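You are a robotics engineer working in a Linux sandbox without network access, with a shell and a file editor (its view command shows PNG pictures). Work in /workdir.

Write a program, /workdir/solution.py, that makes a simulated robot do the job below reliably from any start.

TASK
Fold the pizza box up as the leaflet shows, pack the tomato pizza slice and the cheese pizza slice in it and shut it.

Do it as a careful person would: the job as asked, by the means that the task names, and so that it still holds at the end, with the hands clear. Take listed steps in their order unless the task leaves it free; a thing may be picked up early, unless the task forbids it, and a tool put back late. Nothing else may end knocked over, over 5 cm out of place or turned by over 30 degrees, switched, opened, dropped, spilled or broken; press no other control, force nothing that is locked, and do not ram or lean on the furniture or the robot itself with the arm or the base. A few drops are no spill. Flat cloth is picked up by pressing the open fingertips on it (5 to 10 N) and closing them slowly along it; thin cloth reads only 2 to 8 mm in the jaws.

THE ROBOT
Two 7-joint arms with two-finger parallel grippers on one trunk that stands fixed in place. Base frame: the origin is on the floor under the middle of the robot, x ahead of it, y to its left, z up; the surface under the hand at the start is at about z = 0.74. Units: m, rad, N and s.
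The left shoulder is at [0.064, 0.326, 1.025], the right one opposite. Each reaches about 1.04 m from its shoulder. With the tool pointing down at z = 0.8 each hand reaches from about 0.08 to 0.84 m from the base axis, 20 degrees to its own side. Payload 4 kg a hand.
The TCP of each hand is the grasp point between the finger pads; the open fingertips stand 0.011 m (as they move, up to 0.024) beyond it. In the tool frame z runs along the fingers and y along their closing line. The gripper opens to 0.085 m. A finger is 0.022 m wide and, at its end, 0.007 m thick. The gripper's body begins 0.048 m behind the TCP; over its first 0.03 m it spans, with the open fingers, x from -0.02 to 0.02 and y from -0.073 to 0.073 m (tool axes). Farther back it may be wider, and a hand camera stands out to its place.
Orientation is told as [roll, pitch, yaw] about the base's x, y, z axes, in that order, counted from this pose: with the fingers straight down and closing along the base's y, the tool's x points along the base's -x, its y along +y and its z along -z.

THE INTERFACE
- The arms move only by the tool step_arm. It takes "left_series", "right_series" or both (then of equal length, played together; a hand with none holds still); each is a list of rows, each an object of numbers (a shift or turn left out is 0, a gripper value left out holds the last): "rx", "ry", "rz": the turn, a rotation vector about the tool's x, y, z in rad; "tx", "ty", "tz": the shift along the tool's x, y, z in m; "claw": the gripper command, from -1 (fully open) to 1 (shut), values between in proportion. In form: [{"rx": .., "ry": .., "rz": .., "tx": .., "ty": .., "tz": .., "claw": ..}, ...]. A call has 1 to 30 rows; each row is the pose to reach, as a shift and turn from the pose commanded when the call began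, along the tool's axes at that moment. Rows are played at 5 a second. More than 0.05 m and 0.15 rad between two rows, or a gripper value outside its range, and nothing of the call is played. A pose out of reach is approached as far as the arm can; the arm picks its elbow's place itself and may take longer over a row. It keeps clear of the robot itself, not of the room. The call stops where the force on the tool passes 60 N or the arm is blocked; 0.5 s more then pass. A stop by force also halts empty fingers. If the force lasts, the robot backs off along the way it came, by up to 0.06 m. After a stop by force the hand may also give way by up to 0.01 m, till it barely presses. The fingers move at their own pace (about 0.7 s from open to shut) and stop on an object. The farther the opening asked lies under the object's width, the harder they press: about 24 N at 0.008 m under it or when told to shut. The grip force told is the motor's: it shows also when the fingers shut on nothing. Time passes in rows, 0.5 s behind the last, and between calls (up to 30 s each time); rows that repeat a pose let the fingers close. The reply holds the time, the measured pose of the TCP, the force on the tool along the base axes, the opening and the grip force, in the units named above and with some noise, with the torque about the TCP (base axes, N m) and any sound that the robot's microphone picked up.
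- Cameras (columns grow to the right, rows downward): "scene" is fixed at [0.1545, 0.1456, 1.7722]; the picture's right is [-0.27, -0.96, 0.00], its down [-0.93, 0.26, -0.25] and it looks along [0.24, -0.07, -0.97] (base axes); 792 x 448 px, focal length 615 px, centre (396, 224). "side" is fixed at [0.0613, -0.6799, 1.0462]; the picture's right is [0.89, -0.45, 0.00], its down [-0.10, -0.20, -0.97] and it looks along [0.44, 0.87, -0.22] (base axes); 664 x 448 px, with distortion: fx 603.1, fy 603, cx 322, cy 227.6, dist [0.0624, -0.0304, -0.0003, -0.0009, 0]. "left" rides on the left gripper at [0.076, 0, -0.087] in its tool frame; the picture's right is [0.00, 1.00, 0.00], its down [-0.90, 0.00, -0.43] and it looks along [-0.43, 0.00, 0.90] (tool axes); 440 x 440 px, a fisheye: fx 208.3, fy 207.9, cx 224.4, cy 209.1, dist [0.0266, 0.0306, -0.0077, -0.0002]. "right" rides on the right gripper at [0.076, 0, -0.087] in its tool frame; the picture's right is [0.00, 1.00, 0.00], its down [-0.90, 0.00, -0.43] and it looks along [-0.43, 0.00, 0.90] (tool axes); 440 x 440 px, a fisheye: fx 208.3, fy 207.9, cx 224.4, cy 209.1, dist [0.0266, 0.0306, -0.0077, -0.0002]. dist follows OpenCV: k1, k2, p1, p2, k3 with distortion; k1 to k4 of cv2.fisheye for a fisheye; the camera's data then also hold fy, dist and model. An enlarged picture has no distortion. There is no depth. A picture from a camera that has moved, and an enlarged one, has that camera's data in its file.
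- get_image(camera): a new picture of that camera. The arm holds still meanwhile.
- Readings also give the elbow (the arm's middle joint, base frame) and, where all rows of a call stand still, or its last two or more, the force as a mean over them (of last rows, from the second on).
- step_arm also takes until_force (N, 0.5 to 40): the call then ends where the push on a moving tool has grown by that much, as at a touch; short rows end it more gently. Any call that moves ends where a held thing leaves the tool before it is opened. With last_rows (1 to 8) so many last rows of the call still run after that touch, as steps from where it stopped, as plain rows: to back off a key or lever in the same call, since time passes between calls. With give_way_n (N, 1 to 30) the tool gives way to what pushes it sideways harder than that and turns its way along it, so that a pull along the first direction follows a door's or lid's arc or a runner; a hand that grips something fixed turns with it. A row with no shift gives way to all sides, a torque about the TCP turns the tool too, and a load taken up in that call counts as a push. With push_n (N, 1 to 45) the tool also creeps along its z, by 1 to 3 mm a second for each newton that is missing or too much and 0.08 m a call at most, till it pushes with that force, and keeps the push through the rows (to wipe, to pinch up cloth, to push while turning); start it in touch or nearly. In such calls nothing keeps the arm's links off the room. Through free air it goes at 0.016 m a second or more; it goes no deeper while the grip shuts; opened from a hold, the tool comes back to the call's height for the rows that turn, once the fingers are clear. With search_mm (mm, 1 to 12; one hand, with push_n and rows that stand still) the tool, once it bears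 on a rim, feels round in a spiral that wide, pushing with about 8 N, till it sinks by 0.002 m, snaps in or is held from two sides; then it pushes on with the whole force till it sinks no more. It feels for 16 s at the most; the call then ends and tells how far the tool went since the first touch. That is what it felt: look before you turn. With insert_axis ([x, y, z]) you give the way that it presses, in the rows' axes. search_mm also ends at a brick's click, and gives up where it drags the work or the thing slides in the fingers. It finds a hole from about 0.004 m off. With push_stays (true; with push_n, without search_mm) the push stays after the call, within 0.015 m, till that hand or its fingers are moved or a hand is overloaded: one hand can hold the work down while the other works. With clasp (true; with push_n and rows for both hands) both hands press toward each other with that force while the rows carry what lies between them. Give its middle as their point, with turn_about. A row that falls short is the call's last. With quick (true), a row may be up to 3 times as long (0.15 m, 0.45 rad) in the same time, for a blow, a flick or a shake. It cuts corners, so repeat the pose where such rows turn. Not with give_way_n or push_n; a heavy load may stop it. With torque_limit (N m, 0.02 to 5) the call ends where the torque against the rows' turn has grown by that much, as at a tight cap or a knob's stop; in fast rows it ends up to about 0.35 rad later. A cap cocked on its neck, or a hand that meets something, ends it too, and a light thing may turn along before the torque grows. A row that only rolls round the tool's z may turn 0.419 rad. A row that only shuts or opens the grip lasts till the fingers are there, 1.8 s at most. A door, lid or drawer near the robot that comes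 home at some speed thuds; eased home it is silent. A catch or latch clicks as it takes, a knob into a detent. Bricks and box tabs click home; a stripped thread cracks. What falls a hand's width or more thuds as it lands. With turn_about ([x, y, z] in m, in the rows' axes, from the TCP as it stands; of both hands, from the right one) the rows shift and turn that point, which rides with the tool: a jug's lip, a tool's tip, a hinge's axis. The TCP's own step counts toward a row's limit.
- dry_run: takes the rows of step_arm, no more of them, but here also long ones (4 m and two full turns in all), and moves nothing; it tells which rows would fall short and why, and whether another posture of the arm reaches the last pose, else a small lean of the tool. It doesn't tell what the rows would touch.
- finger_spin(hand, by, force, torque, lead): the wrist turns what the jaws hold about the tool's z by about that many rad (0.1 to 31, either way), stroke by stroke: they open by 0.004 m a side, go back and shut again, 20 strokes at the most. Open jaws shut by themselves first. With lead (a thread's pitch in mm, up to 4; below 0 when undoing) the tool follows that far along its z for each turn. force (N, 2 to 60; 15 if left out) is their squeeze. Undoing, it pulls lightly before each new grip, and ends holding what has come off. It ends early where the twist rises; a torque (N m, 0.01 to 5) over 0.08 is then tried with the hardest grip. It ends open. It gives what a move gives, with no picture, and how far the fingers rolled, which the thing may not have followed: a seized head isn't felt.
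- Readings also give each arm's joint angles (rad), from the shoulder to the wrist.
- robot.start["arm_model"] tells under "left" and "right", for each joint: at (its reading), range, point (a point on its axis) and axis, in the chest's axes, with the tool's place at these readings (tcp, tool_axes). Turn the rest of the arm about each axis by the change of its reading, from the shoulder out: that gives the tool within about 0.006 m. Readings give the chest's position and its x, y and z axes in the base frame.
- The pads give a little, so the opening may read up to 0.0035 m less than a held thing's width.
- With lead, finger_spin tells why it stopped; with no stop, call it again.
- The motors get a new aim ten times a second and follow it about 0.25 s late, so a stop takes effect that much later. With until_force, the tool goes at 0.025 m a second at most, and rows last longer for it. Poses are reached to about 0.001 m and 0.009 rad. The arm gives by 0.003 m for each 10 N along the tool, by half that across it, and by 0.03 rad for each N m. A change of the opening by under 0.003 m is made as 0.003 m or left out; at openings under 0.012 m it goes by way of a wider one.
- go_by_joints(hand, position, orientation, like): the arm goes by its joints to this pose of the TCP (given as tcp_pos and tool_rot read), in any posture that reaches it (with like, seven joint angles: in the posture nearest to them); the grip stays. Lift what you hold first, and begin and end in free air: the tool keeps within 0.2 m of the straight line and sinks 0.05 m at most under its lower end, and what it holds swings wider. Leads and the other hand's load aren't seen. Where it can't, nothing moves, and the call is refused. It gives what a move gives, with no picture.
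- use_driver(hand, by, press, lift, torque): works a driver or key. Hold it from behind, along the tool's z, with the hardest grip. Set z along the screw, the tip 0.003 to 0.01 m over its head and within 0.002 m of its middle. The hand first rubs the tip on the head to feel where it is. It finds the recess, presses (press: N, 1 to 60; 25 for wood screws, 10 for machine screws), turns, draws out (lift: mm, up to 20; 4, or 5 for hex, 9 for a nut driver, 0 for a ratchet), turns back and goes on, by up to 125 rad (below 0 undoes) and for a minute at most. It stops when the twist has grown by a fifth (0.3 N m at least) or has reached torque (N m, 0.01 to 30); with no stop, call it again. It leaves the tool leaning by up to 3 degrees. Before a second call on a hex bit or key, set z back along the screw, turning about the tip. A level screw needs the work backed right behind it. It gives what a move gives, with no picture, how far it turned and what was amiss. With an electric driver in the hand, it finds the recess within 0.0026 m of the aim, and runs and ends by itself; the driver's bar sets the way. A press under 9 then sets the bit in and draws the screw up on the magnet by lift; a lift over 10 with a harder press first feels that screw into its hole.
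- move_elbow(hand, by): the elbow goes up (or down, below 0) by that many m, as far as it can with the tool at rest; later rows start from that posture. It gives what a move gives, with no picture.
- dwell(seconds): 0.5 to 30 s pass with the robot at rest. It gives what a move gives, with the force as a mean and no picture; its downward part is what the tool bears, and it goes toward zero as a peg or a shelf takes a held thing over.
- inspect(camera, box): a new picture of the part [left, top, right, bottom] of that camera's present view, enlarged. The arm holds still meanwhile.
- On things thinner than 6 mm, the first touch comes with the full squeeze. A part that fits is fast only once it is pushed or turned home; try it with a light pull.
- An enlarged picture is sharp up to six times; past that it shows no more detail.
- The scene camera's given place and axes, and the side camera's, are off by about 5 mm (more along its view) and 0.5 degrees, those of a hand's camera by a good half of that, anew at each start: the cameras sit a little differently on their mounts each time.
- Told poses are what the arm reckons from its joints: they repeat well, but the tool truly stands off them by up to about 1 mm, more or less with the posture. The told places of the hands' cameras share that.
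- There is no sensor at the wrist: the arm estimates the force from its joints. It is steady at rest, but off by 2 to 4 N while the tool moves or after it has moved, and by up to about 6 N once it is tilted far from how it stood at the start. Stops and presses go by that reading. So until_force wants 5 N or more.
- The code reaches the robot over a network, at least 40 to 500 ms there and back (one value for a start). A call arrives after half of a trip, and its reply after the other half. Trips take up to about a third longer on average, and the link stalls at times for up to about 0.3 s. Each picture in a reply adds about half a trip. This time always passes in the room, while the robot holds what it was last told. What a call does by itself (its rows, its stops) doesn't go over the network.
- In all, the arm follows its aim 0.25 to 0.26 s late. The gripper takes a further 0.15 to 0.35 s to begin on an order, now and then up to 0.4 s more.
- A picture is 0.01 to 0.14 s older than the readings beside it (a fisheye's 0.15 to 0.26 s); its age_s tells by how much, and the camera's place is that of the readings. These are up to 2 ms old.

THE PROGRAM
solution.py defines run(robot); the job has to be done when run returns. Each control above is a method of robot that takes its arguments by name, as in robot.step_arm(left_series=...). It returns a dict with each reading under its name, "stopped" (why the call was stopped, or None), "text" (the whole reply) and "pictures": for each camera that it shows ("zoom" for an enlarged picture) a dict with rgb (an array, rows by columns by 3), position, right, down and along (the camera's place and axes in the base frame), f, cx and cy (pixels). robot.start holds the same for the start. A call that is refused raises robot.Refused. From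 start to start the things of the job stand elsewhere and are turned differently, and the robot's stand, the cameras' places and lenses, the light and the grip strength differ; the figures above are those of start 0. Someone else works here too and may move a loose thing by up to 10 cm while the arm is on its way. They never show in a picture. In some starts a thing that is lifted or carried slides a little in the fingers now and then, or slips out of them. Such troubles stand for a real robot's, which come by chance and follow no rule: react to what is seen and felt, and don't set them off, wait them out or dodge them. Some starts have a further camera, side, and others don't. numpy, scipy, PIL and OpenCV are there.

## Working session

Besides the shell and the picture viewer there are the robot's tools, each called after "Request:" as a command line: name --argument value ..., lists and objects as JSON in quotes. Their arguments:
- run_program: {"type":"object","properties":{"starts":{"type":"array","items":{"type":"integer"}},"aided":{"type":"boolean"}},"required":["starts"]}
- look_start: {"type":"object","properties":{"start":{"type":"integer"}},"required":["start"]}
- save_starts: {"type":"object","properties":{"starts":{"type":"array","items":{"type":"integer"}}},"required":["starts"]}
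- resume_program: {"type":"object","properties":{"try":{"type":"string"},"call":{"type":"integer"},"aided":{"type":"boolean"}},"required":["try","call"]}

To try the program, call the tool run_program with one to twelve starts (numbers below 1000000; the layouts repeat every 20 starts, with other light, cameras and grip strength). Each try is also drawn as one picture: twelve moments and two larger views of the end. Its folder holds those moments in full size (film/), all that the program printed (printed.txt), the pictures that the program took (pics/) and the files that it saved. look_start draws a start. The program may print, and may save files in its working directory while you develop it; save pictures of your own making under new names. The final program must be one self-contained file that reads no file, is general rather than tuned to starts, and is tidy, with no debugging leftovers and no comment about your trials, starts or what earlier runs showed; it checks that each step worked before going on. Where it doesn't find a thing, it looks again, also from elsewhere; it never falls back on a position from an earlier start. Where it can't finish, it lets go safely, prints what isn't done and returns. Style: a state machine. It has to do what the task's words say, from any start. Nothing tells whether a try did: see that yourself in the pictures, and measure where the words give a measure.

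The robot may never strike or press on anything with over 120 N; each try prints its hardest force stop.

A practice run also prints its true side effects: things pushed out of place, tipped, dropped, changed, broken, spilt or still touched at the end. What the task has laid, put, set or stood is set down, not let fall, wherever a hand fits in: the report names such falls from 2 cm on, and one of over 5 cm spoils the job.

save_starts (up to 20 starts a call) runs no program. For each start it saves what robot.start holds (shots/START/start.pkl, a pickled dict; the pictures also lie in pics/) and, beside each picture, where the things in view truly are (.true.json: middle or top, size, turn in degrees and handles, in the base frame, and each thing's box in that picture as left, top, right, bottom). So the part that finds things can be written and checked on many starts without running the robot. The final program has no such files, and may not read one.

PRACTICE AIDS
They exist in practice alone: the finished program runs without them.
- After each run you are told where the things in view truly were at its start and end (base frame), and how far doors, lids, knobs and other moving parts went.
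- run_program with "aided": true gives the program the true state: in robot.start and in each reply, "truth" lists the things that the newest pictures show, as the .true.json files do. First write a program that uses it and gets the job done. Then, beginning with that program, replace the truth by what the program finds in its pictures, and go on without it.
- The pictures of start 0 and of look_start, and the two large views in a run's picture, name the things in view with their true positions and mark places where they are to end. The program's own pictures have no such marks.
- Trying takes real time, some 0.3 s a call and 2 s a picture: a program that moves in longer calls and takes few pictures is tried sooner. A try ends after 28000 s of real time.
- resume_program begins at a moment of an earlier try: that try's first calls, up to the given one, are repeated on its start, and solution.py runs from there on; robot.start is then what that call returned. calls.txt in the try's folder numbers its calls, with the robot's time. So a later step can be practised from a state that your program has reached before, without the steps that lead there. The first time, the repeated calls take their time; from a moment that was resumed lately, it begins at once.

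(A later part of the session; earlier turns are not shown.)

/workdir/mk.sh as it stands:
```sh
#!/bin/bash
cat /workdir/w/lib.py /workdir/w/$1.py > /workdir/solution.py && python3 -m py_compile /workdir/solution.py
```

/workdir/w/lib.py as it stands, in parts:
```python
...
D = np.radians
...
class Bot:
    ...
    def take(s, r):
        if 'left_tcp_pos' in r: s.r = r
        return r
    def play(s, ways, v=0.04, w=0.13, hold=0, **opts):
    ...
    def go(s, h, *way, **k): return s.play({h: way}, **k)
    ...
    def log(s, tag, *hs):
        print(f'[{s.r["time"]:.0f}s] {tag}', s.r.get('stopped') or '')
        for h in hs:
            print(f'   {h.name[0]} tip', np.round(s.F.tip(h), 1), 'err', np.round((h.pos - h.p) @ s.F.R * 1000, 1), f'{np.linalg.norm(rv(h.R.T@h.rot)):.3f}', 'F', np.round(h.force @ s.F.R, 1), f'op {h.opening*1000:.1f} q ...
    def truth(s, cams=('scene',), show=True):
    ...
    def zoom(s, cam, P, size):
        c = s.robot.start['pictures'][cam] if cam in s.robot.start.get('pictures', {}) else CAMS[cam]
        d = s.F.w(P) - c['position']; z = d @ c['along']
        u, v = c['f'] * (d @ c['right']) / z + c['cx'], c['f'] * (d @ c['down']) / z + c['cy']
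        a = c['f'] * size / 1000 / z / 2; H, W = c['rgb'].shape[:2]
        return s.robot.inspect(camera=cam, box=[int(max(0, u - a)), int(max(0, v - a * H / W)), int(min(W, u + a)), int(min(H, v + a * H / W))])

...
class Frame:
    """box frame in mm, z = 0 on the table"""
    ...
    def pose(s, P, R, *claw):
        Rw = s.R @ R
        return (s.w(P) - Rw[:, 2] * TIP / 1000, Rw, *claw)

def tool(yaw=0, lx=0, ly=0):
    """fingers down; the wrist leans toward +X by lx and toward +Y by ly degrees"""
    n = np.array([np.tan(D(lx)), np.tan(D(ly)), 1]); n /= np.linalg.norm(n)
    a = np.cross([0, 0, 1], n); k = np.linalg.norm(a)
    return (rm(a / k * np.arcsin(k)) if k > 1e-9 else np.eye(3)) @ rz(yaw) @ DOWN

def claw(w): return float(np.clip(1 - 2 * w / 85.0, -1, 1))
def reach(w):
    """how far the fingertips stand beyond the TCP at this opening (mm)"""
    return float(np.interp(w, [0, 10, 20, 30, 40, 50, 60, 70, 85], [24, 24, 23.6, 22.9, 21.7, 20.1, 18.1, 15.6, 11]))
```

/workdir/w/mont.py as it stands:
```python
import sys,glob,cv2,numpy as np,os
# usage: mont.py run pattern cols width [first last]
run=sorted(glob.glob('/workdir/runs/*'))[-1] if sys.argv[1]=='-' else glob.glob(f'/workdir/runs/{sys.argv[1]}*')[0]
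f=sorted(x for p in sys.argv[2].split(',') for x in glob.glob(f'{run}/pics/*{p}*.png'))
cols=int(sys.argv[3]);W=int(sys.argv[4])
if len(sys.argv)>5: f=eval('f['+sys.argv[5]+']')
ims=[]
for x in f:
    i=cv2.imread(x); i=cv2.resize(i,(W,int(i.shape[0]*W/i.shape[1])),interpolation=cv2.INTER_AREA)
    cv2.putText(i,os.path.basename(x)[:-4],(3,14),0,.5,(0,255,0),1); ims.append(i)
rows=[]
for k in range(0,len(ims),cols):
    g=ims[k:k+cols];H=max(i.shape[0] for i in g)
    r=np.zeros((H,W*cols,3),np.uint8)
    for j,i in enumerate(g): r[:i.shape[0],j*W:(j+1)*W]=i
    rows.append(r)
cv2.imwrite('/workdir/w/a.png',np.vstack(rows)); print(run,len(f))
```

Request:
run_program --starts '[1]' --aided true

```text
start 1: the program ran to its end; ended at 41 s after 29 calls; force stops 0; side effects: carry is still touched; picture: runs/004_start1/film.png
truly, at the start (base frame, m): pizza box middle [0.409, 0.178, 0.741], turned 0.0 degrees; tomato pizza slice middle [0.425, -0.104, 0.757], turned 1.0 degrees; pizza box inside top [0.409, 0.18, 0.743], turned 0.0 degrees; cheese pizza slice middle [0.513, -0.103, 0.757], turned 1.0 degrees; clear pane middle [0.473, -0.25, 0.794], turned 0.0 degrees; pizza box right side middle [0.515, 0.177, 0.741], turned to 0.0 degrees (shut 90.0, open 0.0); pizza box right back ear middle [0.516, 0.288, 0.741], turned to 0.0 degrees (shut 90.0, open 0.0); pizza box back wall middle [0.41, 0.289, 0.741], turned to -0.0 degrees (shut 90.0, open 0.0); pizza box right front ear middle [0.514, 0.065, 0.741], turned to -0.0 degrees (shut 90.0, open 0.0); pizza board middle [0.469, -0.103, 0.744], turned -89.0 degrees; pizza box front wall middle [0.408, 0.068, 0.741], turned to -0.0 degrees (shut 90.0, open 0.0); yellow sign middle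 [0.473, -0.31, 0.765], turned 0.0 degrees; pane holder middle [0.473, -0.28, 0.752], turned 0.0 degrees; leaflet middle [0.783, 0.156, 0.873], turned -104.0 degrees; pizza box wall top middle [0.408, 0.04, 0.741], turned to 0.0 degrees (shut 90.0, open 0.0); pizza box right lid wing middle [0.507, 0.397, 0.741], turned to 0.0 degrees (shut 90.0, open 0.0)
truly, at the end (base frame, m): pizza box middle [0.409, 0.179, 0.741], turned 0.0 degrees; tomato pizza slice middle [0.425, -0.104, 0.757], turned 1.0 degrees; pizza box inside top [0.409, 0.181, 0.743], turned 0.0 degrees; cheese pizza slice middle [0.513, -0.103, 0.757], turned 1.0 degrees; pizza box right back ear middle [0.514, 0.289, 0.742], turned to 0.0 degrees (shut 90.0, open 0.0); pizza box right side middle [0.514, 0.179, 0.742], turned to 1.0 degrees (shut 90.0, open 0.0); pizza box front wall middle [0.409, 0.068, 0.741], turned to 0.0 degrees (shut 90.0, open 0.0); pizza box left side middle [0.303, 0.179, 0.741], turned to 0.0 degrees (shut 90.0, open 0.0); pizza box left front ear middle [0.303, 0.067, 0.742], turned to 0.0 degrees (shut 90.0, open 0.0); pizza box wall top middle [0.409, 0.041, 0.742], turned to -0.0 degrees (shut 90.0, open 0.0); pizza box inner wall middle [0.409, 0.014, 0.742], turned to -0.0 degrees (shut 90.0, open 0.0); pizza box back wall middle [0.409, 0.29, 0.741], turned to 0.0 degrees (shut 90.0, open 0.0); pizza box right front ear middle [0.514, 0.066, 0.742], turned to 0.0 degrees (shut 90.0, open 0.0); pizza box right lid wing middle [0.505, 0.398, 0.742], turned to -0.0 degrees (shut 90.0, open 0.0); pizza box left back ear middle [0.303, 0.289, 0.742], turned to 0.0 degrees (shut 90.0, open 0.0); pizza box lid middle [0.409, 0.395, 0.742], turned to -0.0 degrees (shut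 90.0, open 0.0)
truly, parts that move: pizza box right side turns from 90 (shut) to 0 (open) degrees: 0 at the start, 0 to 1 on the way, 1 at the end; pizza box right back ear turns from 90 (shut) to 0 (open) degrees: 0 at the start, 0 to 0 on the way, 0 at the end; pizza box back wall turns from 90 (shut) to 0 (open) degrees: -0 at the start, -0 to -0 on the way, 0 at the end; pizza box right front ear turns from 90 (shut) to 0 (open) degrees: -0 at the start, -0 to -0 on the way, 0 at the end; pizza box front wall turns from 90 (shut) to 0 (open) degrees: -0 at the start, -0 to -0 on the way, 0 at the end; pizza box wall top turns from 90 (shut) to 0 (open) degrees: 0 at the start, 0 to 0 on the way, -0 at the end; pizza box right lid wing turns from 90 (shut) to 0 (open) degrees: 0 at the start, 0 to 0 on the way, -0 at the end; pizza box left side turns from 90 (shut) to 0 (open) degrees: 0 at the start, 0 to 0 on the way, 0 at the end
0.0 q [ 0.1  0.9 -0.2  1.5  0.2  0.8  1.2]
[17s] w 40 21.7 
   l tip [190.   59.8  -1.5] err [ 0.  -0.2  3.8] 0.000 F [-3.8 -1.   5.5] op 40.0 q [ 0.1  0.9 -0.2  1.5  0.2  0.8  1.2]
[21s] w 60 18.1 
   l tip [189.9  59.9  -5.3] err [-0.1 -0.1  3.6] 0.000 F [-3.4  0.2  6.1] op 60.4 q [ 0.1  0.9 -0.2  1.5  0.2  0.8  1.3]
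[25s] w 85 11.0 
   l tip [189.7  60.  -13.1] err [-0.3  0.   2.9] 0.002 F [-2.5  0.5  5.8] op 85.2 q [ 0.1  0.9 -0.2  1.5  0.2  0.8  1.3]
[29s] B down 
   l tip [141.8  59.6   0.3] err [-0.2 -0.4  0.3] 0.002 F [-1.4  1.1 -0.9] op 0.0 q [ 0.1  0.8 -0.2  1.7  0.2  0.7  1.2]
[30s] B in 
   l tip [134.8  59.9   2.4] err [ 0.7 -0.1  2.4] 0.005 F [-1.8  1.3  2.6] op 0.0 q [ 0.1  0.8 -0.2  1.7  0.2  0.7  1.2]
   r tip [-40.3 -49.4   3.1] err [-0.4  0.6  5.1] 0.005 F [ 1.5 -0.2 10.2] op 0.0 q [ 0.6  0.9 -0.6  1.5  0.6  0.8  1.7]
[33s] B arc 
   l tip [132.2  59.8  12.9] err [-0.2 -0.2  0.5] 0.002 F [-3.  -0.8 -2.4] op 0.0 q [ 0.1  0.8 -0.2  1.7  0.2  0.7  1.2]
   r tip [-40.3 -49.4   3.1] err [-0.4  0.6  5.1] 0.005 F [ 1.5 -0.2 10.2] op 0.0 q [ 0.6  0.9 -0.6  1.5  0.6  0.8  1.7]
   TRUTH ([0.409, 0.179, 0.741], 0.0, 0) {'right back ear': 0, 'right side': 0, 'front wall': 0, 'left side': 0, 'left front ear': 0, 'wall top': 0, 'inner wall': 0, 'back wall': 0, 'right front ear': 0, 'right lid wing': 0, 'left back ear': 0, 'lid': 0}
   TRUTH ([0.409, 0.179, 0.741], 0.0, 0) {'front wall': 0, 'right back ear': 0, 'left side': 0, 'right side': 0, 'left front ear': 0, 'wall top': 0, 'inner wall': 0, 'right front ear': 0, 'back wall': 0, 'right lid wing': 0, 'left back ear': 0}
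[37s] A down 
   l tip [121.5  60.5   3.6] err [0.4 0.5 0.2] 0.003 F [-2.7  0.   0.8] op 30.0 q [ 0.   0.9 -0.2  1.5  0.2  1.   1.3]
[39s] A in 
   l tip [114.   60.7   3.9] err [1.7 0.7 0.5] 0.006 F [ 2.6  2.9 -0.6] op 30.4 q [ 0.   0.9 -0.2  1.5  0.2  1.   1.3]
   r tip [-40.3 -49.3   3.1] err [-0.4  0.7  5.1] 0.005 F [ 1.4  0.  10.2] op 0.0 q [ 0.6  0.9 -0.6  1.5  0.6  0.8  1.7]
[41s] A arc 
   l tip [110.9  59.9  16.1] err [ 0.4 -0.1  0.3] 0.003 F [-1.6  0.3 -1.5] op 30.0 q [ 0.   0.9 -0.2  1.5  0.2  1.   1.3]
   r tip [-40.5 -49.2   3.1] err [-0.6  0.8  5.1] 0.005 F [ 1.5 -0.1 10.3] op 0.0 q [ 0.6  0.9 -0.6  1.5  0.6  0.8  1.7]
   TRUTH ([0.409, 0.179, 0.741], 0.0, 0) {'right back ear': 0, 'right side': 1, 'front wall': 0, 'left side': 0, 'left front ear': 0, 'wall top': 0, 'inner wall': 0, 'back wall': 0, 'right front ear': 0, 'right lid wing': 0, 'left back ear': 0, 'lid': 0}
```

```bash
cd /workdir; head -22 $(ls -d runs/* | tail -1)/printed.txt; python3 w/mont.py - zoom 2 600
```

```text
[6s] hold 
   r tip [-40.4 -49.6   3.1] err [-0.5  0.4  5.1] 0.005 F [ 1.3 -0.2  9.9] op 0.0 q [ 0.6  0.9 -0.6  1.5  0.6  0.8  1.7]
[10s] w 0 24.0 
   l tip [190.1  60.2  -0.2] err [0.1 0.2 2.8] 0.000 F [-3.7  0.9  5.9] op 0.0 q [ 0.1  0.9 -0.2  1.5  0.2  0.8  1.2]
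[13s] w 20 23.6 
   l tip [190.2  59.9   0.3] err [ 0.2 -0.1  3.7] 0.000 F [-3.4 -1.6  5.7] op 20.0 q [ 0.1  0.9 -0.2  1.5  0.2  0.8  1.2]
[17s] w 40 21.7 
   l tip [190.   59.8  -1.5] err [ 0.  -0.2  3.8] 0.000 F [-3.8 -1.   5.5] op 40.0 q [ 0.1  0.9 -0.2  1.5  0.2  0.8  1.2]
[21s] w 60 18.1 
   l tip [189.9  59.9  -5.3] err [-0.1 -0.1  3.6] 0.000 F [-3.4  0.2  6.1] op 60.4 q [ 0.1  0.9 -0.2  1.5  0.2  0.8  1.3]
[25s] w 85 11.0 
   l tip [189.7  60.  -13.1] err [-0.3  0.   2.9] 0.002 F [-2.5  0.5  5.8] op 85.2 q [ 0.1  0.9 -0.2  1.5  0.2  0.8  1.3]
[29s] B down 
   l tip [141.8  59.6   0.3] err [-0.2 -0.4  0.3] 0.002 F [-1.4  1.1 -0.9] op 0.0 q [ 0.1  0.8 -0.2  1.7  0.2  0.7  1.2]
[30s] B in 
   l tip [134.8  59.9   2.4] err [ 0.7 -0.1  2.4] 0.005 F [-1.8  1.3  2.6] op 0.0 q [ 0.1  0.8 -0.2  1.7  0.2  0.7  1.2]
   r tip [-40.3 -49.4   3.1] err [-0.4  0.6  5.1] 0.005 F [ 1.5 -0.2 10.2] op 0.0 q [ 0.6  0.9 -0.6  1.5  0.6  0.8  1.7]
[33s] B arc 
   l tip [132.2  59.8  12.9] err [-0.2 -0.2  0.5] 0.002 F [-3.  -0.8 -2.4] op 0.0 q [ 0.1  0.8 -0.2  1.7  0.2  0.7  1.2]
   r tip [-40.3 -49.4   3.1] err [-0.4  0.6  5.1] 0.005 F [ 1.5 -0.2 10.2] op 0.0 q [ 0.6  0.9 -0.6  1.5  0.6  0.8  1.7]
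   TRUTH ([0.409, 0.179, 0.741], 0.0, 0) {'right back ear': 0, 'right side': 0, 'front wall': 0, 'left side': 0, 'left front ear': 0, 'wall top': 0, 'inner wall': 0, 'back wall': 0, 'right front ear': 0, 'right lid wing': 0, 'left back ear': 0, 'lid': 0}
   TRUTH ([0.409, 0.179, 0.741], 0.0, 0) {'front wall': 0, 'right back ear': 0, 'left side': 0, 'right side': 0, 'left front ear': 0, 'wall top': 0, 'inner wall': 0, 'right front ear': 0, 'back wall': 0, 'right lid wing': 0, 'left back ear': 0}
/workdir/runs/004_start1 4
```

View /workdir/w/a.png

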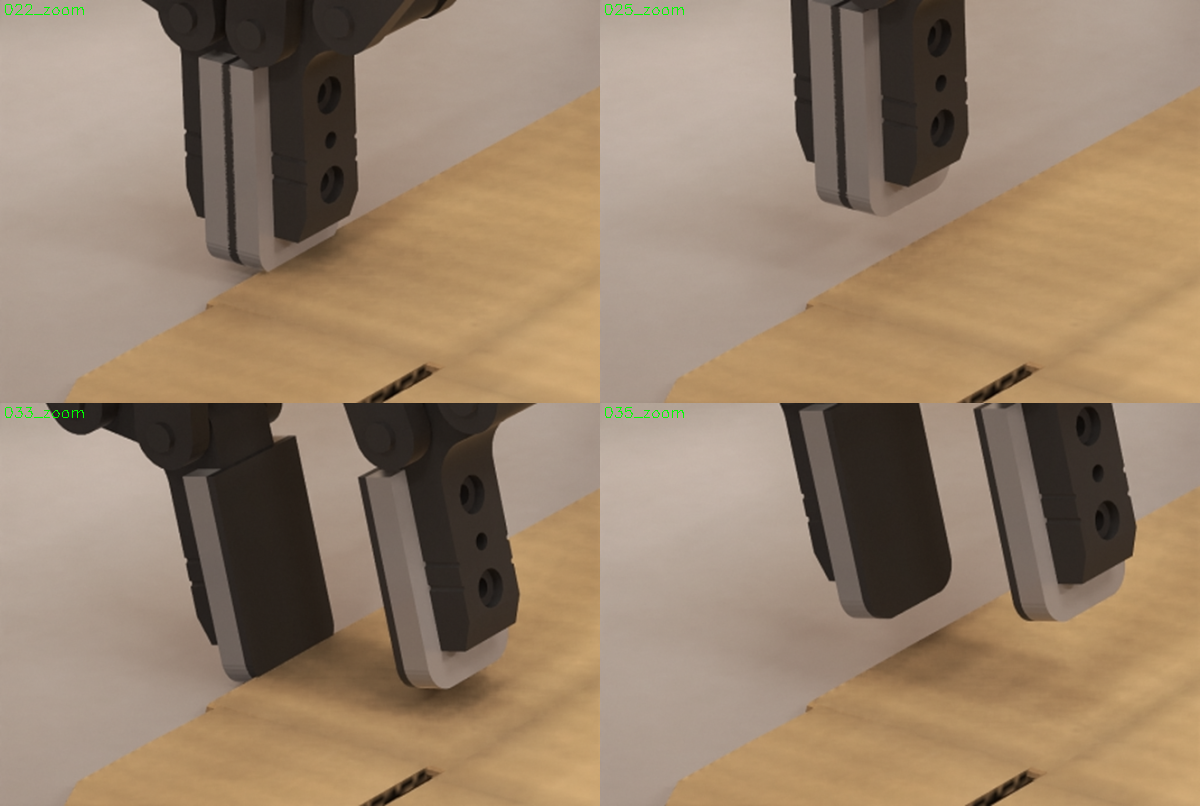

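```bash
cd /workdir; sed -i 's/return float(np.interp(w, \[0, 10.*/return float(np.interp(w, [0, 10, 20, 30, 40, 50, 60, 70, 85], [23.8, 24.3, 24.3, 23.7, 22.5, 20.9, 18.7, 16.0, 10.9]))/' w/lib.py
cat > w/e1.py <<'E'
def run(robot):
    b = Bot(robot); L, R = b.L, b.Rr
    F = b.F = Frame(0.409, 0.178, 0)
    Rh = tool(0, 0, 0)
    b.play({R: [F.pose([-40, -30, 150], Rh, 1), F.pose([-40, -30, 15], Rh, 1)], L: [F.pose([160, 30, 250], tool(90), claw(30))]})
    b.go(R, F.pose([-40, -30, -11], Rh), v=0.004, hold=3); b.log('hold', R)
    w = 30
    for lean, x1 in ((12, 124), (6, 124), (12, 121), (18, 122)):
        Rl = tool(90, lean)
        def P(x, z):  # leading edge of the outer finger
            y = Rl[:, 1] * np.sign(Rl[0, 1])
            return F.pose(np.array([x, 20, z]) - y * w / 2 + Rl[:, 2] * (24 - reach(w)), Rl)
        z = 7 * np.sin(D(lean)) - 0.7
        b.go(L, P(140, 20), P(135, 8)); b.go(L, P(135, z), v=.003, hold=2); b.log(f'down {lean} {x1}', L)
        b.go(L, P(x1, z), v=.003, hold=2); b.log('in', L, R)
        for a0, a1 in ((0, 4), (4, 8), (8, 16)):
            b.go(L, *[P(x1 - 48 * (1 - np.cos(D(t))), z + 48 * np.sin(D(t))) for t in np.linspace(a0, a1, 4)[1:]], hold=2); b.log(f'arc {a1}', L)
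        T = b.truth(('side',), False); print(T['pizza box right side']['now'], T['pizza box']['centre'])
        if T['pizza box right side']['now'] > 8: break
    b.zoom('side', [130, 20, 10], 150)
E
./mk.sh e1
```

```text
(no output)
```

Request:
run_program --starts '[1]' --aided true

```text
start 1: the program ran to its end; ended at 46 s after 31 calls; force stops 0; side effects: carry is still touched; picture: runs/005_start1/film.png
truly, at the start (base frame, m): pizza box middle [0.409, 0.178, 0.741], turned 0.0 degrees; tomato pizza slice middle [0.425, -0.104, 0.757], turned 1.0 degrees; pizza box inside top [0.409, 0.18, 0.743], turned 0.0 degrees; cheese pizza slice middle [0.513, -0.103, 0.757], turned 1.0 degrees; clear pane middle [0.473, -0.25, 0.794], turned 0.0 degrees; pizza box right side middle [0.515, 0.177, 0.741], turned to 0.0 degrees (shut 90.0, open 0.0); pizza box right back ear middle [0.516, 0.288, 0.741], turned to 0.0 degrees (shut 90.0, open 0.0); pizza box back wall middle [0.41, 0.289, 0.741], turned to -0.0 degrees (shut 90.0, open 0.0); pizza box right front ear middle [0.514, 0.065, 0.741], turned to -0.0 degrees (shut 90.0, open 0.0); pizza board middle [0.469, -0.103, 0.744], turned -89.0 degrees; pizza box front wall middle [0.408, 0.068, 0.741], turned to -0.0 degrees (shut 90.0, open 0.0); yellow sign middle [0.473, -0.31, 0.765], turned 0.0 degrees; pane holder middle [0.473, -0.28, 0.752], turned 0.0 degrees; leaflet middle [0.783, 0.156, 0.873], turned -104.0 degrees; pizza box wall top middle [0.408, 0.04, 0.741], turned to 0.0 degrees (shut 90.0, open 0.0); pizza box right lid wing middle [0.507, 0.397, 0.741], turned to 0.0 degrees (shut 90.0, open 0.0)
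truly, at the end (base frame, m): pizza box middle [0.409, 0.181, 0.741], turned 0.0 degrees; tomato pizza slice middle [0.425, -0.104, 0.757], turned 1.0 degrees; pizza box inside top [0.409, 0.183, 0.743], turned 0.0 degrees; cheese pizza slice middle [0.513, -0.103, 0.757], turned 1.0 degrees; pizza box right side middle [0.514, 0.181, 0.741], turned to 0.0 degrees (shut 90.0, open 0.0); pizza box left side middle [0.303, 0.181, 0.741], turned to 0.1 degrees (shut 90.0, open 0.0); pizza box front wall middle [0.409, 0.07, 0.742], turned to 0.0 degrees (shut 90.0, open 0.0); pizza box right back ear middle [0.514, 0.292, 0.742], turned to 0.0 degrees (shut 90.0, open 0.0); pizza box left front ear middle [0.304, 0.068, 0.742], turned to 0.0 degrees (shut 90.0, open 0.0); pizza box wall top middle [0.409, 0.043, 0.742], turned to -0.0 degrees (shut 90.0, open 0.0); pizza box right front ear middle [0.515, 0.069, 0.742], turned to 0.0 degrees (shut 90.0, open 0.0); pizza box inner wall middle [0.409, 0.016, 0.742], turned to -0.0 degrees (shut 90.0, open 0.0); pizza box back wall middle [0.408, 0.292, 0.741], turned to 0.1 degrees (shut 90.0, open 0.0); pizza box left back ear middle [0.303, 0.291, 0.742], turned to 0.1 degrees (shut 90.0, open 0.0); pizza box right lid wing middle [0.504, 0.401, 0.742], turned to -0.0 degrees (shut 90.0, open 0.0); pizza box lid middle [0.408, 0.397, 0.742], turned to -0.1 degrees (shut 90.0, open 0.0)
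truly, parts that move: pizza box right side turns from 90 (shut) to 0 (open) degrees: 0 at the start, 0 to 9.7 on the way, 0 at the end; pizza box right back ear turns from 90 (shut) to 0 (open) degrees: 0 at the start, 0 to 0 on the way, 0 at the end; pizza box back wall turns from 90 (shut) to 0 (open) degrees: -0 at the start, -0 to 0.1 on the way, 0.1 at the end; pizza box right front ear turns from 90 (shut) to 0 (open) degrees: -0 at the start, -0 to -0 on the way, 0 at the end; pizza box front wall turns from 90 (shut) to 0 (open) degrees: -0 at the start, -0 to -0 on the way, 0 at the end; pizza box wall top turns from 90 (shut) to 0 (open) degrees: 0 at the start, 0 to 0 on the way, -0 at the end; pizza box right lid wing turns from 90 (shut) to 0 (open) degrees: 0 at the start, 0 to 0 on the way, -0 at the end; pizza box left side turns from 90 (shut) to 0 (open) degrees: 0 at the start, 0 to 0.1 on the way, 0.1 at the end
 1.5  0.1  1.   1.2]
0.0 [0.41, 0.179, 0.741]
[19s] down 6 124 
   l tip [119.8  19.7   2. ] err [-0.2 -0.3  0.7] 0.004 F [-1.3 -0.9  0.7] op 30.0 q [ 0.1  0.8 -0.2  1.6  0.2  0.8  1.2]
[21s] in 
   l tip [114.   20.1   2.8] err [4.7 0.2 1.5] 0.011 F [ 6.4 -0.6 -0.2] op 30.8 q [ 0.1  0.8 -0.2  1.6  0.2  0.8  1.2]
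   r tip [-39.9 -29.3   2.6] err [ 0.1  0.6 13.6] 0.006 F [-0.8 -5.3 26. ] op 0.0 q [ 0.7  1.  -0.6  1.4  0.6  0.9  1.7]
[23s] arc 4 
   l tip [113.6  20.5   5.7] err [4.5 0.6 1.1] 0.011 F [ 5.5  1.1 -0.6] op 30.8 q [ 0.1  0.8 -0.2  1.6  0.2  0.8  1.2]
[24s] arc 8 
   l tip [113.4  20.6   8.5] err [4.6 0.6 0.5] 0.009 F [ 4.8  2.3 -1.8] op 30.8 q [ 0.1  0.8 -0.2  1.6  0.2  0.8  1.2]
[26s] arc 16 
   l tip [107.   19.6  15.1] err [-0.2 -0.4  0.6] 0.002 F [-1.6  0.2 -0.5] op 30.0 q [ 0.1  0.8 -0.2  1.6  0.1  0.8  1.2]
-0.0 [0.409, 0.18, 0.741]
[29s] down 12 121 
   l tip [119.9  19.7   3.8] err [-0.5 -0.2  0.2] 0.004 F [-1.1  0.4 -2. ] op 30.0 q [ 0.1  0.9 -0.2  1.4  0.1  1.   1.2]
[31s] in 
   l tip [113.   20.2   5.5] err [6.2 0.3 2. ] 0.020 F [ 6.7  0.9 -0.8] op 31.2 q [ 0.1  0.9 -0.2  1.5  0.1  1.   1.2]
   r tip [-39.9 -28.7   2.7] err [ 0.1  1.1 13.7] 0.008 F [-1.1 -4.5 25.8] op 0.0 q [ 0.7  1.  -0.6  1.4  0.6  0.9  1.7]
[32s] arc 4 
   l tip [112.6  20.8   8.4] err [6.1 0.9 1.6] 0.018 F [ 7.5  2.2 -2.8] op 31.2 q [ 0.1  0.9 -0.2  1.5  0.1  1.   1.2]
[34s] arc 8 
   l tip [111.8  20.8  11.8] err [5.6 0.9 1.7] 0.018 F [ 7.3  1.2 -2.6] op 31.2 q [ 0.1  0.9 -0.2  1.5  0.1  1.   1.2]
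[36s] arc 16 
   l tip [104.2  20.   17. ] err [-0.2  0.1  0.2] 0.003 F [-3.4  0.7 -2.4] op 30.0 q [ 0.1  0.9 -0.2  1.5  0.1  1.   1.2]
-0.0 [0.409, 0.181, 0.741]
[38s] down 18 122 
   l tip [120.4  19.5   6.7] err [-0.3 -0.4  0.9] 0.003 F [-0.8  0.7 -0.4] op 30.0 q [ 0.1  1.  -0.2  1.3  0.1  1.2  1.3]
[40s] in 
   l tip [109.5  19.7   8.2] err [ 1.6 -0.2  2.5] 0.010 F [0.1 1.8 2. ] op 30.0 q [ 0.1  0.9 -0.2  1.4  0.1  1.1  1.3]
   r tip [-40.6 -27.8   2.7] err [-0.6  2.  13.7] 0.008 F [-0.9 -3.7 25.4] op 0.0 q [ 0.7  1.  -0.6  1.4  0.6  0.9  1.7]
[42s] arc 4 
   l tip [107.6  20.3  10. ] err [0.1 0.4 0.8] 0.004 F [-1.7  1.5 -2.1] op 30.0 q [ 0.1  0.9 -0.2  1.4  0.1  1.2  1.3]
[44s] arc 8 
   l tip [107.   20.1  12.9] err [-0.3  0.2  0.5] 0.005 F [-2.9  0.5 -1.3] op 30.0 q [ 0.1  0.9 -0.2  1.4  0.1  1.2  1.3]
[45s] arc 16 
   l tip [105.4  19.6  19.3] err [-0.5 -0.3  0.3] 0.005 F [-1.3  1.1 -0.9] op 30.0 q [ 0.1  0.9 -0.2  1.4  0.1  1.2  1.3]
0.0 [0.409, 0.181, 0.741]
```

```bash
cd /workdir; cat > w/e1.py <<'E'
def run(robot):
    b = Bot(robot); L, R = b.L, b.Rr
    F = b.F = Frame(0.409, 0.178, 0)
    Rh = tool(0, 0, 0)
    b.play({R: [F.pose([-40, -30, 150], Rh, 1), F.pose([-40, -30, 15], Rh, 1)], L: [F.pose([160, 30, 250], tool(90), claw(40))]})
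    b.go(R, F.pose([-40, -30, -11], Rh), v=0.004, hold=3); b.log('hold', R)
    w = 40
    def ang():
        T = b.truth(('side',), False); a = T['pizza box right side']['now']; print('   ANGLE', a, T['pizza box']['centre'], T['pizza box']['tilt']); return a
    for lean, dx in ((6, 5), (6, 8), (10, 8)):
        Rl = tool(90, lean)
        def P(x, z):  # leading edge of the outer finger
            y = Rl[:, 1] * np.sign(Rl[0, 1])
            return F.pose(np.array([x, 20, z]) - y * w / 2 + Rl[:, 2] * (24 - reach(w)), Rl)
        z = 7 * np.sin(D(lean)) - 2
        b.go(L, P(140, 20), P(135, 8)); b.go(L, P(133, z), v=.003, hold=2); b.log(f'down {lean} {dx}', L)
        b.go(L, P(129.5 - dx, z), v=.003, hold=1); b.log('in', L)
        b.go(L, *[P(81.5 + (48 - dx) * np.cos(D(t)), 0.5 + (48 - dx) * np.sin(D(t))) for t in (10, 20, 30, 40)]); b.log(f'arc', L)
        a = ang()
        b.zoom('side', [110, 20, 20], 150)
        b.go(L, P(140, 60), hold=2)
        a = ang()
        if a > 5: break
    # push with shut fingers to growing angles
    Rl = tool(90, 0)
    b.go(L, F.pose([150, 20, 50], Rl, 1), F.pose([150, 20, 2], Rl), hold=1)
    for t in (45, 70, 90, 110, 130, 150):
        def Q(t): return F.pose([81.5 + 38 * np.cos(D(t)) + 9, 20, max(2, 38 * np.sin(D(t)) - 8 * (t < 90) + (4 if t > 100 else 0))], Rl)
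        b.go(L, F.pose([150, 20, 2], Rl), *[Q(s) for s in np.arange(5, t + 1, 5)[1::2]], Q(t), v=0.02, hold=2); b.log(f'push {t}', L)
        ang()
        b.go(L, *[Q(s) for s in np.arange(5, t + 1, 5)[::-3]], F.pose([150, 20, 10], Rl), v=0.02, hold=2)
        ang()
    b.take(robot.dwell(seconds=20)); ang()
    b.take(robot.dwell(seconds=30)); ang()
E
./mk.sh e1
```

```text
(no output)
```

Request:
run_program --starts '[1]'

```text
start 1: the program crashed; ended at 13 s after 7 calls; force stops 0; side effects: carry is still touched; picture: runs/006_start1/film.png
truly, at the start (base frame, m): pizza box middle [0.409, 0.178, 0.741], turned 0.0 degrees; tomato pizza slice middle [0.425, -0.104, 0.757], turned 1.0 degrees; pizza box inside top [0.409, 0.18, 0.743], turned 0.0 degrees; cheese pizza slice middle [0.513, -0.103, 0.757], turned 1.0 degrees; clear pane middle [0.473, -0.25, 0.794], turned 0.0 degrees; pizza box right side middle [0.515, 0.177, 0.741], turned to 0.0 degrees (shut 90.0, open 0.0); pizza box right back ear middle [0.516, 0.288, 0.741], turned to 0.0 degrees (shut 90.0, open 0.0); pizza box back wall middle [0.41, 0.289, 0.741], turned to -0.0 degrees (shut 90.0, open 0.0); pizza box right front ear middle [0.514, 0.065, 0.741], turned to -0.0 degrees (shut 90.0, open 0.0); pizza board middle [0.469, -0.103, 0.744], turned -89.0 degrees; pizza box front wall middle [0.408, 0.068, 0.741], turned to -0.0 degrees (shut 90.0, open 0.0); yellow sign middle [0.473, -0.31, 0.765], turned 0.0 degrees; pane holder middle [0.473, -0.28, 0.752], turned 0.0 degrees; leaflet middle [0.783, 0.156, 0.873], turned -104.0 degrees; pizza box wall top middle [0.408, 0.04, 0.741], turned to 0.0 degrees (shut 90.0, open 0.0); pizza box right lid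 wing middle [0.507, 0.397, 0.741], turned to 0.0 degrees (shut 90.0, open 0.0)
truly, at the end (base frame, m): pizza box middle [0.409, 0.179, 0.741], turned 0.0 degrees; tomato pizza slice middle [0.425, -0.104, 0.757], turned 1.0 degrees; pizza box inside top [0.409, 0.181, 0.743], turned 0.0 degrees; cheese pizza slice middle [0.513, -0.103, 0.757], turned 1.0 degrees; pizza box right side middle [0.515, 0.179, 0.741], turned to -0.0 degrees (shut 90.0, open 0.0); pizza box left side middle [0.304, 0.18, 0.741], turned to 0.0 degrees (shut 90.0, open 0.0); pizza box front wall middle [0.409, 0.069, 0.741], turned to 0.0 degrees (shut 90.0, open 0.0); pizza box right back ear middle [0.515, 0.289, 0.742], turned to 0.0 degrees (shut 90.0, open 0.0); pizza box left front ear middle [0.303, 0.067, 0.742], turned to 0.0 degrees (shut 90.0, open 0.0); pizza box wall top middle [0.409, 0.041, 0.742], turned to -0.0 degrees (shut 90.0, open 0.0); pizza box inner wall middle [0.408, 0.014, 0.742], turned to -0.0 degrees (shut 90.0, open 0.0); pizza box right front ear middle [0.514, 0.066, 0.742], turned to 0.0 degrees (shut 90.0, open 0.0); pizza box back wall middle [0.41, 0.29, 0.741], turned to 0.0 degrees (shut 90.0, open 0.0); pizza box left back ear middle [0.304, 0.29, 0.742], turned to 0.0 degrees (shut 90.0, open 0.0); pizza box right lid wing middle [0.506, 0.398, 0.742], turned to -0.0 degrees (shut 90.0, open 0.0); pizza box lid middle [0.41, 0.396, 0.742], turned to -0.0 degrees (shut 90.0, open 0.0)
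truly, parts that move: pizza box right side turns from 90 (shut) to 0 (open) degrees: 0 at the start, 0 to 0 on the way, -0 at the end; pizza box right back ear turns from 90 (shut) to 0 (open) degrees: 0 at the start, 0 to 0 on the way, 0 at the end; pizza box back wall turns from 90 (shut) to 0 (open) degrees: -0 at the start, -0 to -0 on the way, 0 at the end; pizza box right front ear turns from 90 (shut) to 0 (open) degrees: -0 at the start, -0 to -0 on the way, 0 at the end; pizza box front wall turns from 90 (shut) to 0 (open) degrees: -0 at the start, -0 to -0 on the way, 0 at the end; pizza box wall top turns from 90 (shut) to 0 (open) degrees: 0 at the start, 0 to 0 on the way, -0 at the end; pizza box right lid wing turns from 90 (shut) to 0 (open) degrees: 0 at the start, 0 to 0 on the way, -0 at the end; pizza box left side turns from 90 (shut) to 0 (open) degrees: 0 at the start, 0 to 0 on the way, 0 at the end
[6s] hold 
   r tip [-40.5 -30.    2.6] err [-0.5  0.  13.6] 0.002 F [-1.7 -7.  26.5] op 0.0 q [ 0.7  1.  -0.6  1.4  0.6  0.9  1.7]
[10s] down 6 5 
   l tip [113.3  19.8   1. ] err [ 0.2 -0.3  1.7] 0.006 F [-2.3  0.7  2. ] op 40.0 q [ 0.1  0.8 -0.2  1.6  0.2  0.8  1.2]
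[11s] in 
   l tip [109.   19.6   0.6] err [ 4.2 -0.4  1.3] 0.014 F [ 4.8  0.4 -2. ] op 41.2 q [ 0.1  0.8 -0.2  1.6  0.2  0.8  1.2]
[12s] arc 
   l tip [93.8 20.1 29.3] err [-0.7  0.   0.6] 0.006 F [-2.1 -1.6 -0.3] op 40.4 q [ 0.1  0.8 -0.2  1.7  0.2  0.8  1.1]
Traceback (most recent call last):
  File "solution.py", line 162, in run
    a = ang()
  File "solution.py", line 152, in ang
    T = b.truth(('side',), False); a = T['pizza box right side']['now']; print('   ANGLE', a, T['pizza box']['centre'], T['pizza box']['tilt']); return a
                                       ~^^^^^^^^^^^^^^^^^^^^^^^^
KeyError: 'pizza box right side'
```

```bash
cd /workdir; cat > w/e1.py <<'E'
def run(robot):
    b = Bot(robot); L, R = b.L, b.Rr
    F = b.F = Frame(0.409, 0.178, 0)
    Rh = tool(0, 0, 0)
    b.play({R: [F.pose([-40, -30, 150], Rh, 1), F.pose([-40, -30, 15], Rh, 1)], L: [F.pose([160, 30, 250], tool(90), claw(40))]})
    b.go(R, F.pose([-40, -30, -11], Rh), v=0.004, hold=3); b.log('hold', R)
    w = 40
    def ang(z=None):
        r = b.zoom('side', z or [110, 20, 20], 70)
        T = {e['name']: e for e in r['truth']}
        if 'pizza box right side' not in T: T = b.truth(('side',), False)
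        a = T['pizza box right side']['now']; print('   ANGLE', a, T['pizza box right side']['centre']); return a
    for lean, dx in ((8, 9),):
        Rl = tool(90, lean)
        def P(x, z):  # leading edge of the outer finger
            y = Rl[:, 1] * np.sign(Rl[0, 1])
            return F.pose(np.array([x, 20, z]) - y * w / 2 + Rl[:, 2] * (24 - reach(w)), Rl)
        z = 7 * np.sin(D(lean)) - 2
        b.go(L, P(140, 20), P(135, 8)); b.go(L, P(133, z), v=.003, hold=2); b.log(f'down {lean} {dx}', L)
        b.go(L, P(129.5 - dx, z), v=.003, hold=1); b.log('in', L); ang([130, 20, 5])
        for t in (3, 6, 9, 12, 15, 20, 25, 30):
            b.go(L, P(81.5 + (48 - dx) * np.cos(D(t)), 48 * np.sin(D(t)))); b.log(f'arc {t}', L)
            a = ang([130, 20, 48 * np.sin(D(t))])
        b.go(L, P(140, 60), hold=2)
        a = ang()
E
./mk.sh e1
```

```text
(no output)
```

Request:
run_program --starts '[1]' --aided true

```text
start 1: the program ran to its end; ended at 22 s after 24 calls; force stops 0; side effects: carry is still touched; picture: runs/007_start1/film.png
truly, at the start (base frame, m): pizza box middle [0.409, 0.178, 0.741], turned 0.0 degrees; tomato pizza slice middle [0.425, -0.104, 0.757], turned 1.0 degrees; pizza box inside top [0.409, 0.18, 0.743], turned 0.0 degrees; cheese pizza slice middle [0.513, -0.103, 0.757], turned 1.0 degrees; clear pane middle [0.473, -0.25, 0.794], turned 0.0 degrees; pizza box right side middle [0.515, 0.177, 0.741], turned to 0.0 degrees (shut 90.0, open 0.0); pizza box right back ear middle [0.516, 0.288, 0.741], turned to 0.0 degrees (shut 90.0, open 0.0); pizza box back wall middle [0.41, 0.289, 0.741], turned to -0.0 degrees (shut 90.0, open 0.0); pizza box right front ear middle [0.514, 0.065, 0.741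], turned to -0.0 degrees (shut 90.0, open 0.0); pizza board middle [0.469, -0.103, 0.744], turned -89.0 degrees; pizza box front wall middle [0.408, 0.068, 0.741], turned to -0.0 degrees (shut 90.0, open 0.0); yellow sign middle [0.473, -0.31, 0.765], turned 0.0 degrees; pane holder middle [0.473, -0.28, 0.752], turned 0.0 degrees; leaflet middle [0.783, 0.156, 0.873], turned -104.0 degrees; pizza box wall top middle [0.408, 0.04, 0.741], turned to 0.0 degrees (shut 90.0, open 0.0); pizza box right lid wing middle [0.507, 0.397, 0.741], turned to 0.0 degrees (shut 90.0, open 0.0)
truly, at the end (base frame, m): pizza box middle [0.408, 0.18, 0.741], turned 0.0 degrees; tomato pizza slice middle [0.425, -0.104, 0.757], turned 1.0 degrees; pizza box inside top [0.408, 0.182, 0.743], turned 0.0 degrees; cheese pizza slice middle [0.513, -0.103, 0.757], turned 1.0 degrees; pizza box left side middle [0.303, 0.18, 0.741], turned to 0.0 degrees (shut 90.0, open 0.0); pizza box right side middle [0.514, 0.18, 0.742], turned to 1.4 degrees (shut 90.0, open 0.0); pizza box front wall middle [0.409, 0.069, 0.741], turned to 0.0 degrees (shut 90.0, open 0.0); pizza box left front ear middle [0.303, 0.068, 0.742], turned to 0.0 degrees (shut 90.0, open 0.0); pizza box wall top middle [0.409, 0.042, 0.742], turned to -0.0 degrees (shut 90.0, open 0.0); pizza box right back ear middle [0.513, 0.291, 0.742], turned to 0.0 degrees (shut 90.0, open 0.0); pizza box inner wall middle [0.409, 0.015, 0.742], turned to -0.0 degrees (shut 90.0, open 0.0); pizza box back wall middle [0.408, 0.291, 0.741], turned to 0.1 degrees (shut 90.0, open 0.0); pizza box right front ear middle [0.514, 0.068, 0.742], turned to 0.0 degrees (shut 90.0, open 0.0); pizza box left back ear middle [0.303, 0.29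, 0.742], turned to 0.1 degrees (shut 90.0, open 0.0); pizza box right lid wing middle [0.503, 0.4, 0.742], turned to -0.0 degrees (shut 90.0, open 0.0); leaflet middle [0.783, 0.156, 0.873], turned -104.0 degrees
truly, parts that move: pizza box right side turns from 90 (shut) to 0 (open) degrees: 0 at the start, 0 to 15.1 on the way, 1.4 at the end; pizza box right back ear turns from 90 (shut) to 0 (open) degrees: 0 at the start, 0 to 0 on the way, 0 at the end; pizza box back wall turns from 90 (shut) to 0 (open) degrees: -0 at the start, -0 to 0.1 on the way, 0.1 at the end; pizza box right front ear turns from 90 (shut) to 0 (open) degrees: -0 at the start, -0 to -0 on the way, 0 at the end; pizza box front wall turns from 90 (shut) to 0 (open) degrees: -0 at the start, -0 to -0 on the way, 0 at the end; pizza box wall top turns from 90 (shut) to 0 (open) degrees: 0 at the start, 0 to 0 on the way, -0 at the end; pizza box right lid wing turns from 90 (shut) to 0 (open) degrees: 0 at the start, 0 to 0 on the way, -0 at the end; pizza box left side turns from 90 (shut) to 0 (open) degrees: 0 at the start, 0 to 0 on the way, 0 at the end
[6s] hold 
   r tip [-40.2 -30.3   2.6] err [-0.2 -0.3 13.6] 0.003 F [-1.9 -6.8 26.1] op 0.0 q [ 0.7  1.  -0.6  1.4  0.6  0.9  1.7]
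[10s] down 8 9 
   l tip [113.2  19.8   2. ] err [ 0.2 -0.2  1.8] 0.002 F [0.5 1.1 1.8] op 40.4 q [ 0.1  0.9 -0.2  1.6  0.2  0.9  1.2]
[12s] in 
   l tip [107.4  21.2   2.3] err [6.6 1.2 2.1] 0.016 F [8.5 1.1 0.9] op 41.6 q [ 0.1  0.8 -0.2  1.6  0.2  0.8  1.2]
   ANGLE 0.8 [0.514, 0.18, 0.742]
[13s] arc 3 
   l tip [106.9  21.7   5.4] err [6.1 1.7 1.6] 0.016 F [ 7.2  0.7 -0.8] op 41.6 q [ 0.1  0.8 -0.2  1.6  0.2  0.8  1.2]
   ANGLE 4.5 [0.514, 0.18, 0.743]
[14s] arc 6 
   l tip [106.8  21.8   7.2] err [6.2 1.8 0.9] 0.014 F [ 7.1  3.2 -3.6] op 41.6 q [ 0.1  0.8 -0.2  1.6  0.2  0.9  1.2]
   ANGLE 6.8 [0.514, 0.18, 0.744]
[15s] arc 9 
   l tip [106.3  21.8   9.3] err [6.  1.8 0.5] 0.014 F [ 8.8  2.5 -3.2] op 41.6 q [ 0.1  0.8 -0.2  1.6  0.2  0.9  1.2]
   ANGLE 9.7 [0.514, 0.18, 0.746]
[16s] arc 12 
   l tip [105.6  21.9  12. ] err [5.6 1.9 0.8] 0.014 F [ 9.5  2.1 -3.6] op 41.6 q [ 0.1  0.8 -0.2  1.6  0.2  0.9  1.2]
   ANGLE 12.6 [0.513, 0.18, 0.747]
[17s] arc 15 
   l tip [104.9  21.8  14. ] err [5.4 1.8 0.3] 0.013 F [ 9.2  2.5 -4.2] op 41.6 q [ 0.1  0.8 -0.2  1.6  0.2  0.9  1.2]
   ANGLE 15.1 [0.513, 0.18, 0.748]
[18s] arc 20 
   l tip [97.9 19.7 17.7] err [-0.2 -0.3  0. ] 0.001 F [-3.6 -0.8 -0.9] op 40.4 q [ 0.1  0.8 -0.2  1.6  0.2  0.9  1.2]
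   ANGLE 1.4 [0.514, 0.18, 0.742]
[19s] arc 25 
   l tip [96.8 19.5 22. ] err [-0.1 -0.5  0.4] 0.001 F [-1.5 -1.2 -0.5] op 40.4 q [ 0.1  0.8 -0.2  1.6  0.2  0.9  1.2]
   ANGLE 1.4 [0.514, 0.18, 0.742]
[20s] arc 30 
   l tip [94.9 19.4 25.5] err [-0.3 -0.6  0.2] 0.001 F [-0.8  0.1 -2.3] op 40.4 q [ 0.1  0.8 -0.2  1.6  0.2  0.9  1.2]
   ANGLE 1.4 [0.514, 0.18, 0.742]
   ANGLE 1.4 [0.514, 0.18, 0.742]
```

```bash
cd /workdir; python3 w/mont.py - zoom 3 450 :9
```

```text
/workdir/runs/007_start1 9
```

View /workdir/w/a.png

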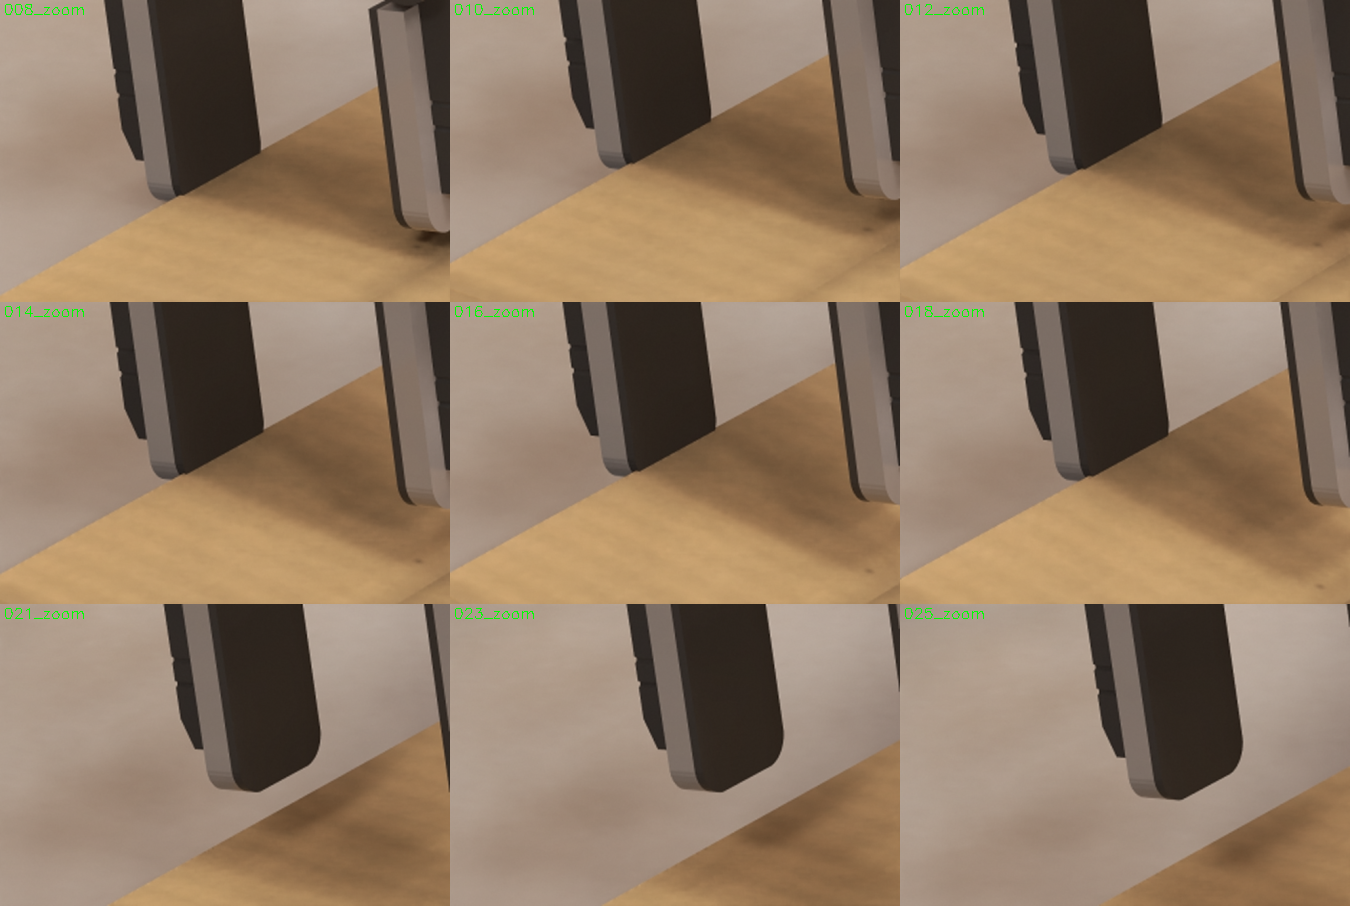

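```bash
cd /workdir; cat > w/e1.py <<'E'
def run(robot):
    b = Bot(robot); L, R = b.L, b.Rr
    F = b.F = Frame(0.409, 0.178, 0)
    Rh = tool(0, 0, 0)
    b.play({R: [F.pose([-40, -30, 150], Rh, 1), F.pose([-40, -30, 15], Rh, 1)], L: [F.pose([160, 30, 250], tool(90), claw(50))]})
    b.go(R, F.pose([-40, -30, -13], Rh), v=0.004, hold=3); b.log('hold', R)
    w = 50
    def ang(z=None):
        T = b.truth(('side',), False)
        if 'pizza box right side' not in T: T = b.truth(('left',), False)
        a = T.get('pizza box right side', {}).get('now', -1); print('   ANGLE', a, T['pizza box']['centre'], T['pizza box']['tilt']); return a
    for lean, dx in ((6, 12), (6, 12), (6, 12)):
        Rl = tool(90, lean)
        def P(x, z):  # leading edge of the outer finger
            y = Rl[:, 1] * np.sign(Rl[0, 1])
            return F.pose(np.array([x, 0, z]) - y * w / 2 + Rl[:, 2] * (24 - reach(w)), Rl)
        z = 7 * np.sin(D(lean)) - 2.5
        b.go(L, P(140, 20), P(135, 8)); b.go(L, P(133, z), v=.003, hold=1)
        b.go(L, P(129.5 - dx, z), v=.003, hold=1); b.log('in', L); ang()
        b.go(L, *[P(81.5 + (48 - dx) * np.cos(D(t)), 48 * np.sin(D(t)) - 2) for t in range(3, 31, 3)]); b.log(f'arc', L)
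        a = ang()
        b.go(L, P(140, 30), hold=1)
        a = ang()
        if a > 8: break
    Rl = tool(90, 0)
    b.go(L, F.pose([150, 0, 50], Rl), F.pose([160, 0, 50], Rl, 1), F.pose([160, 0, 50], Rl, 1), F.pose([160, 0, 1], Rl), hold=1)
    for t in (45, 70, 90, 110, 130):
        def Q(t): return F.pose([81.5 + 36 * np.cos(D(t)) + 12, 0, max(1, 36 * np.sin(D(t)) - 8 * (t < 90) + (2 if t > 100 else 0))], Rl)
        b.go(L, F.pose([150, 0, 1], Rl), *[Q(s) for s in np.arange(5, t + 1, 5)[1::2]], Q(t), v=0.02, hold=2); b.log(f'push {t}', L)
        ang()
        b.go(L, *[Q(s) for s in np.arange(5, t + 1, 5)[::-3]], F.pose([150, 0, 10], Rl), v=0.02, hold=2)
        ang()
    b.take(robot.dwell(seconds=20)); ang()
    b.take(robot.dwell(seconds=30)); ang()
E
./mk.sh e1
```

```text
(no output)
```

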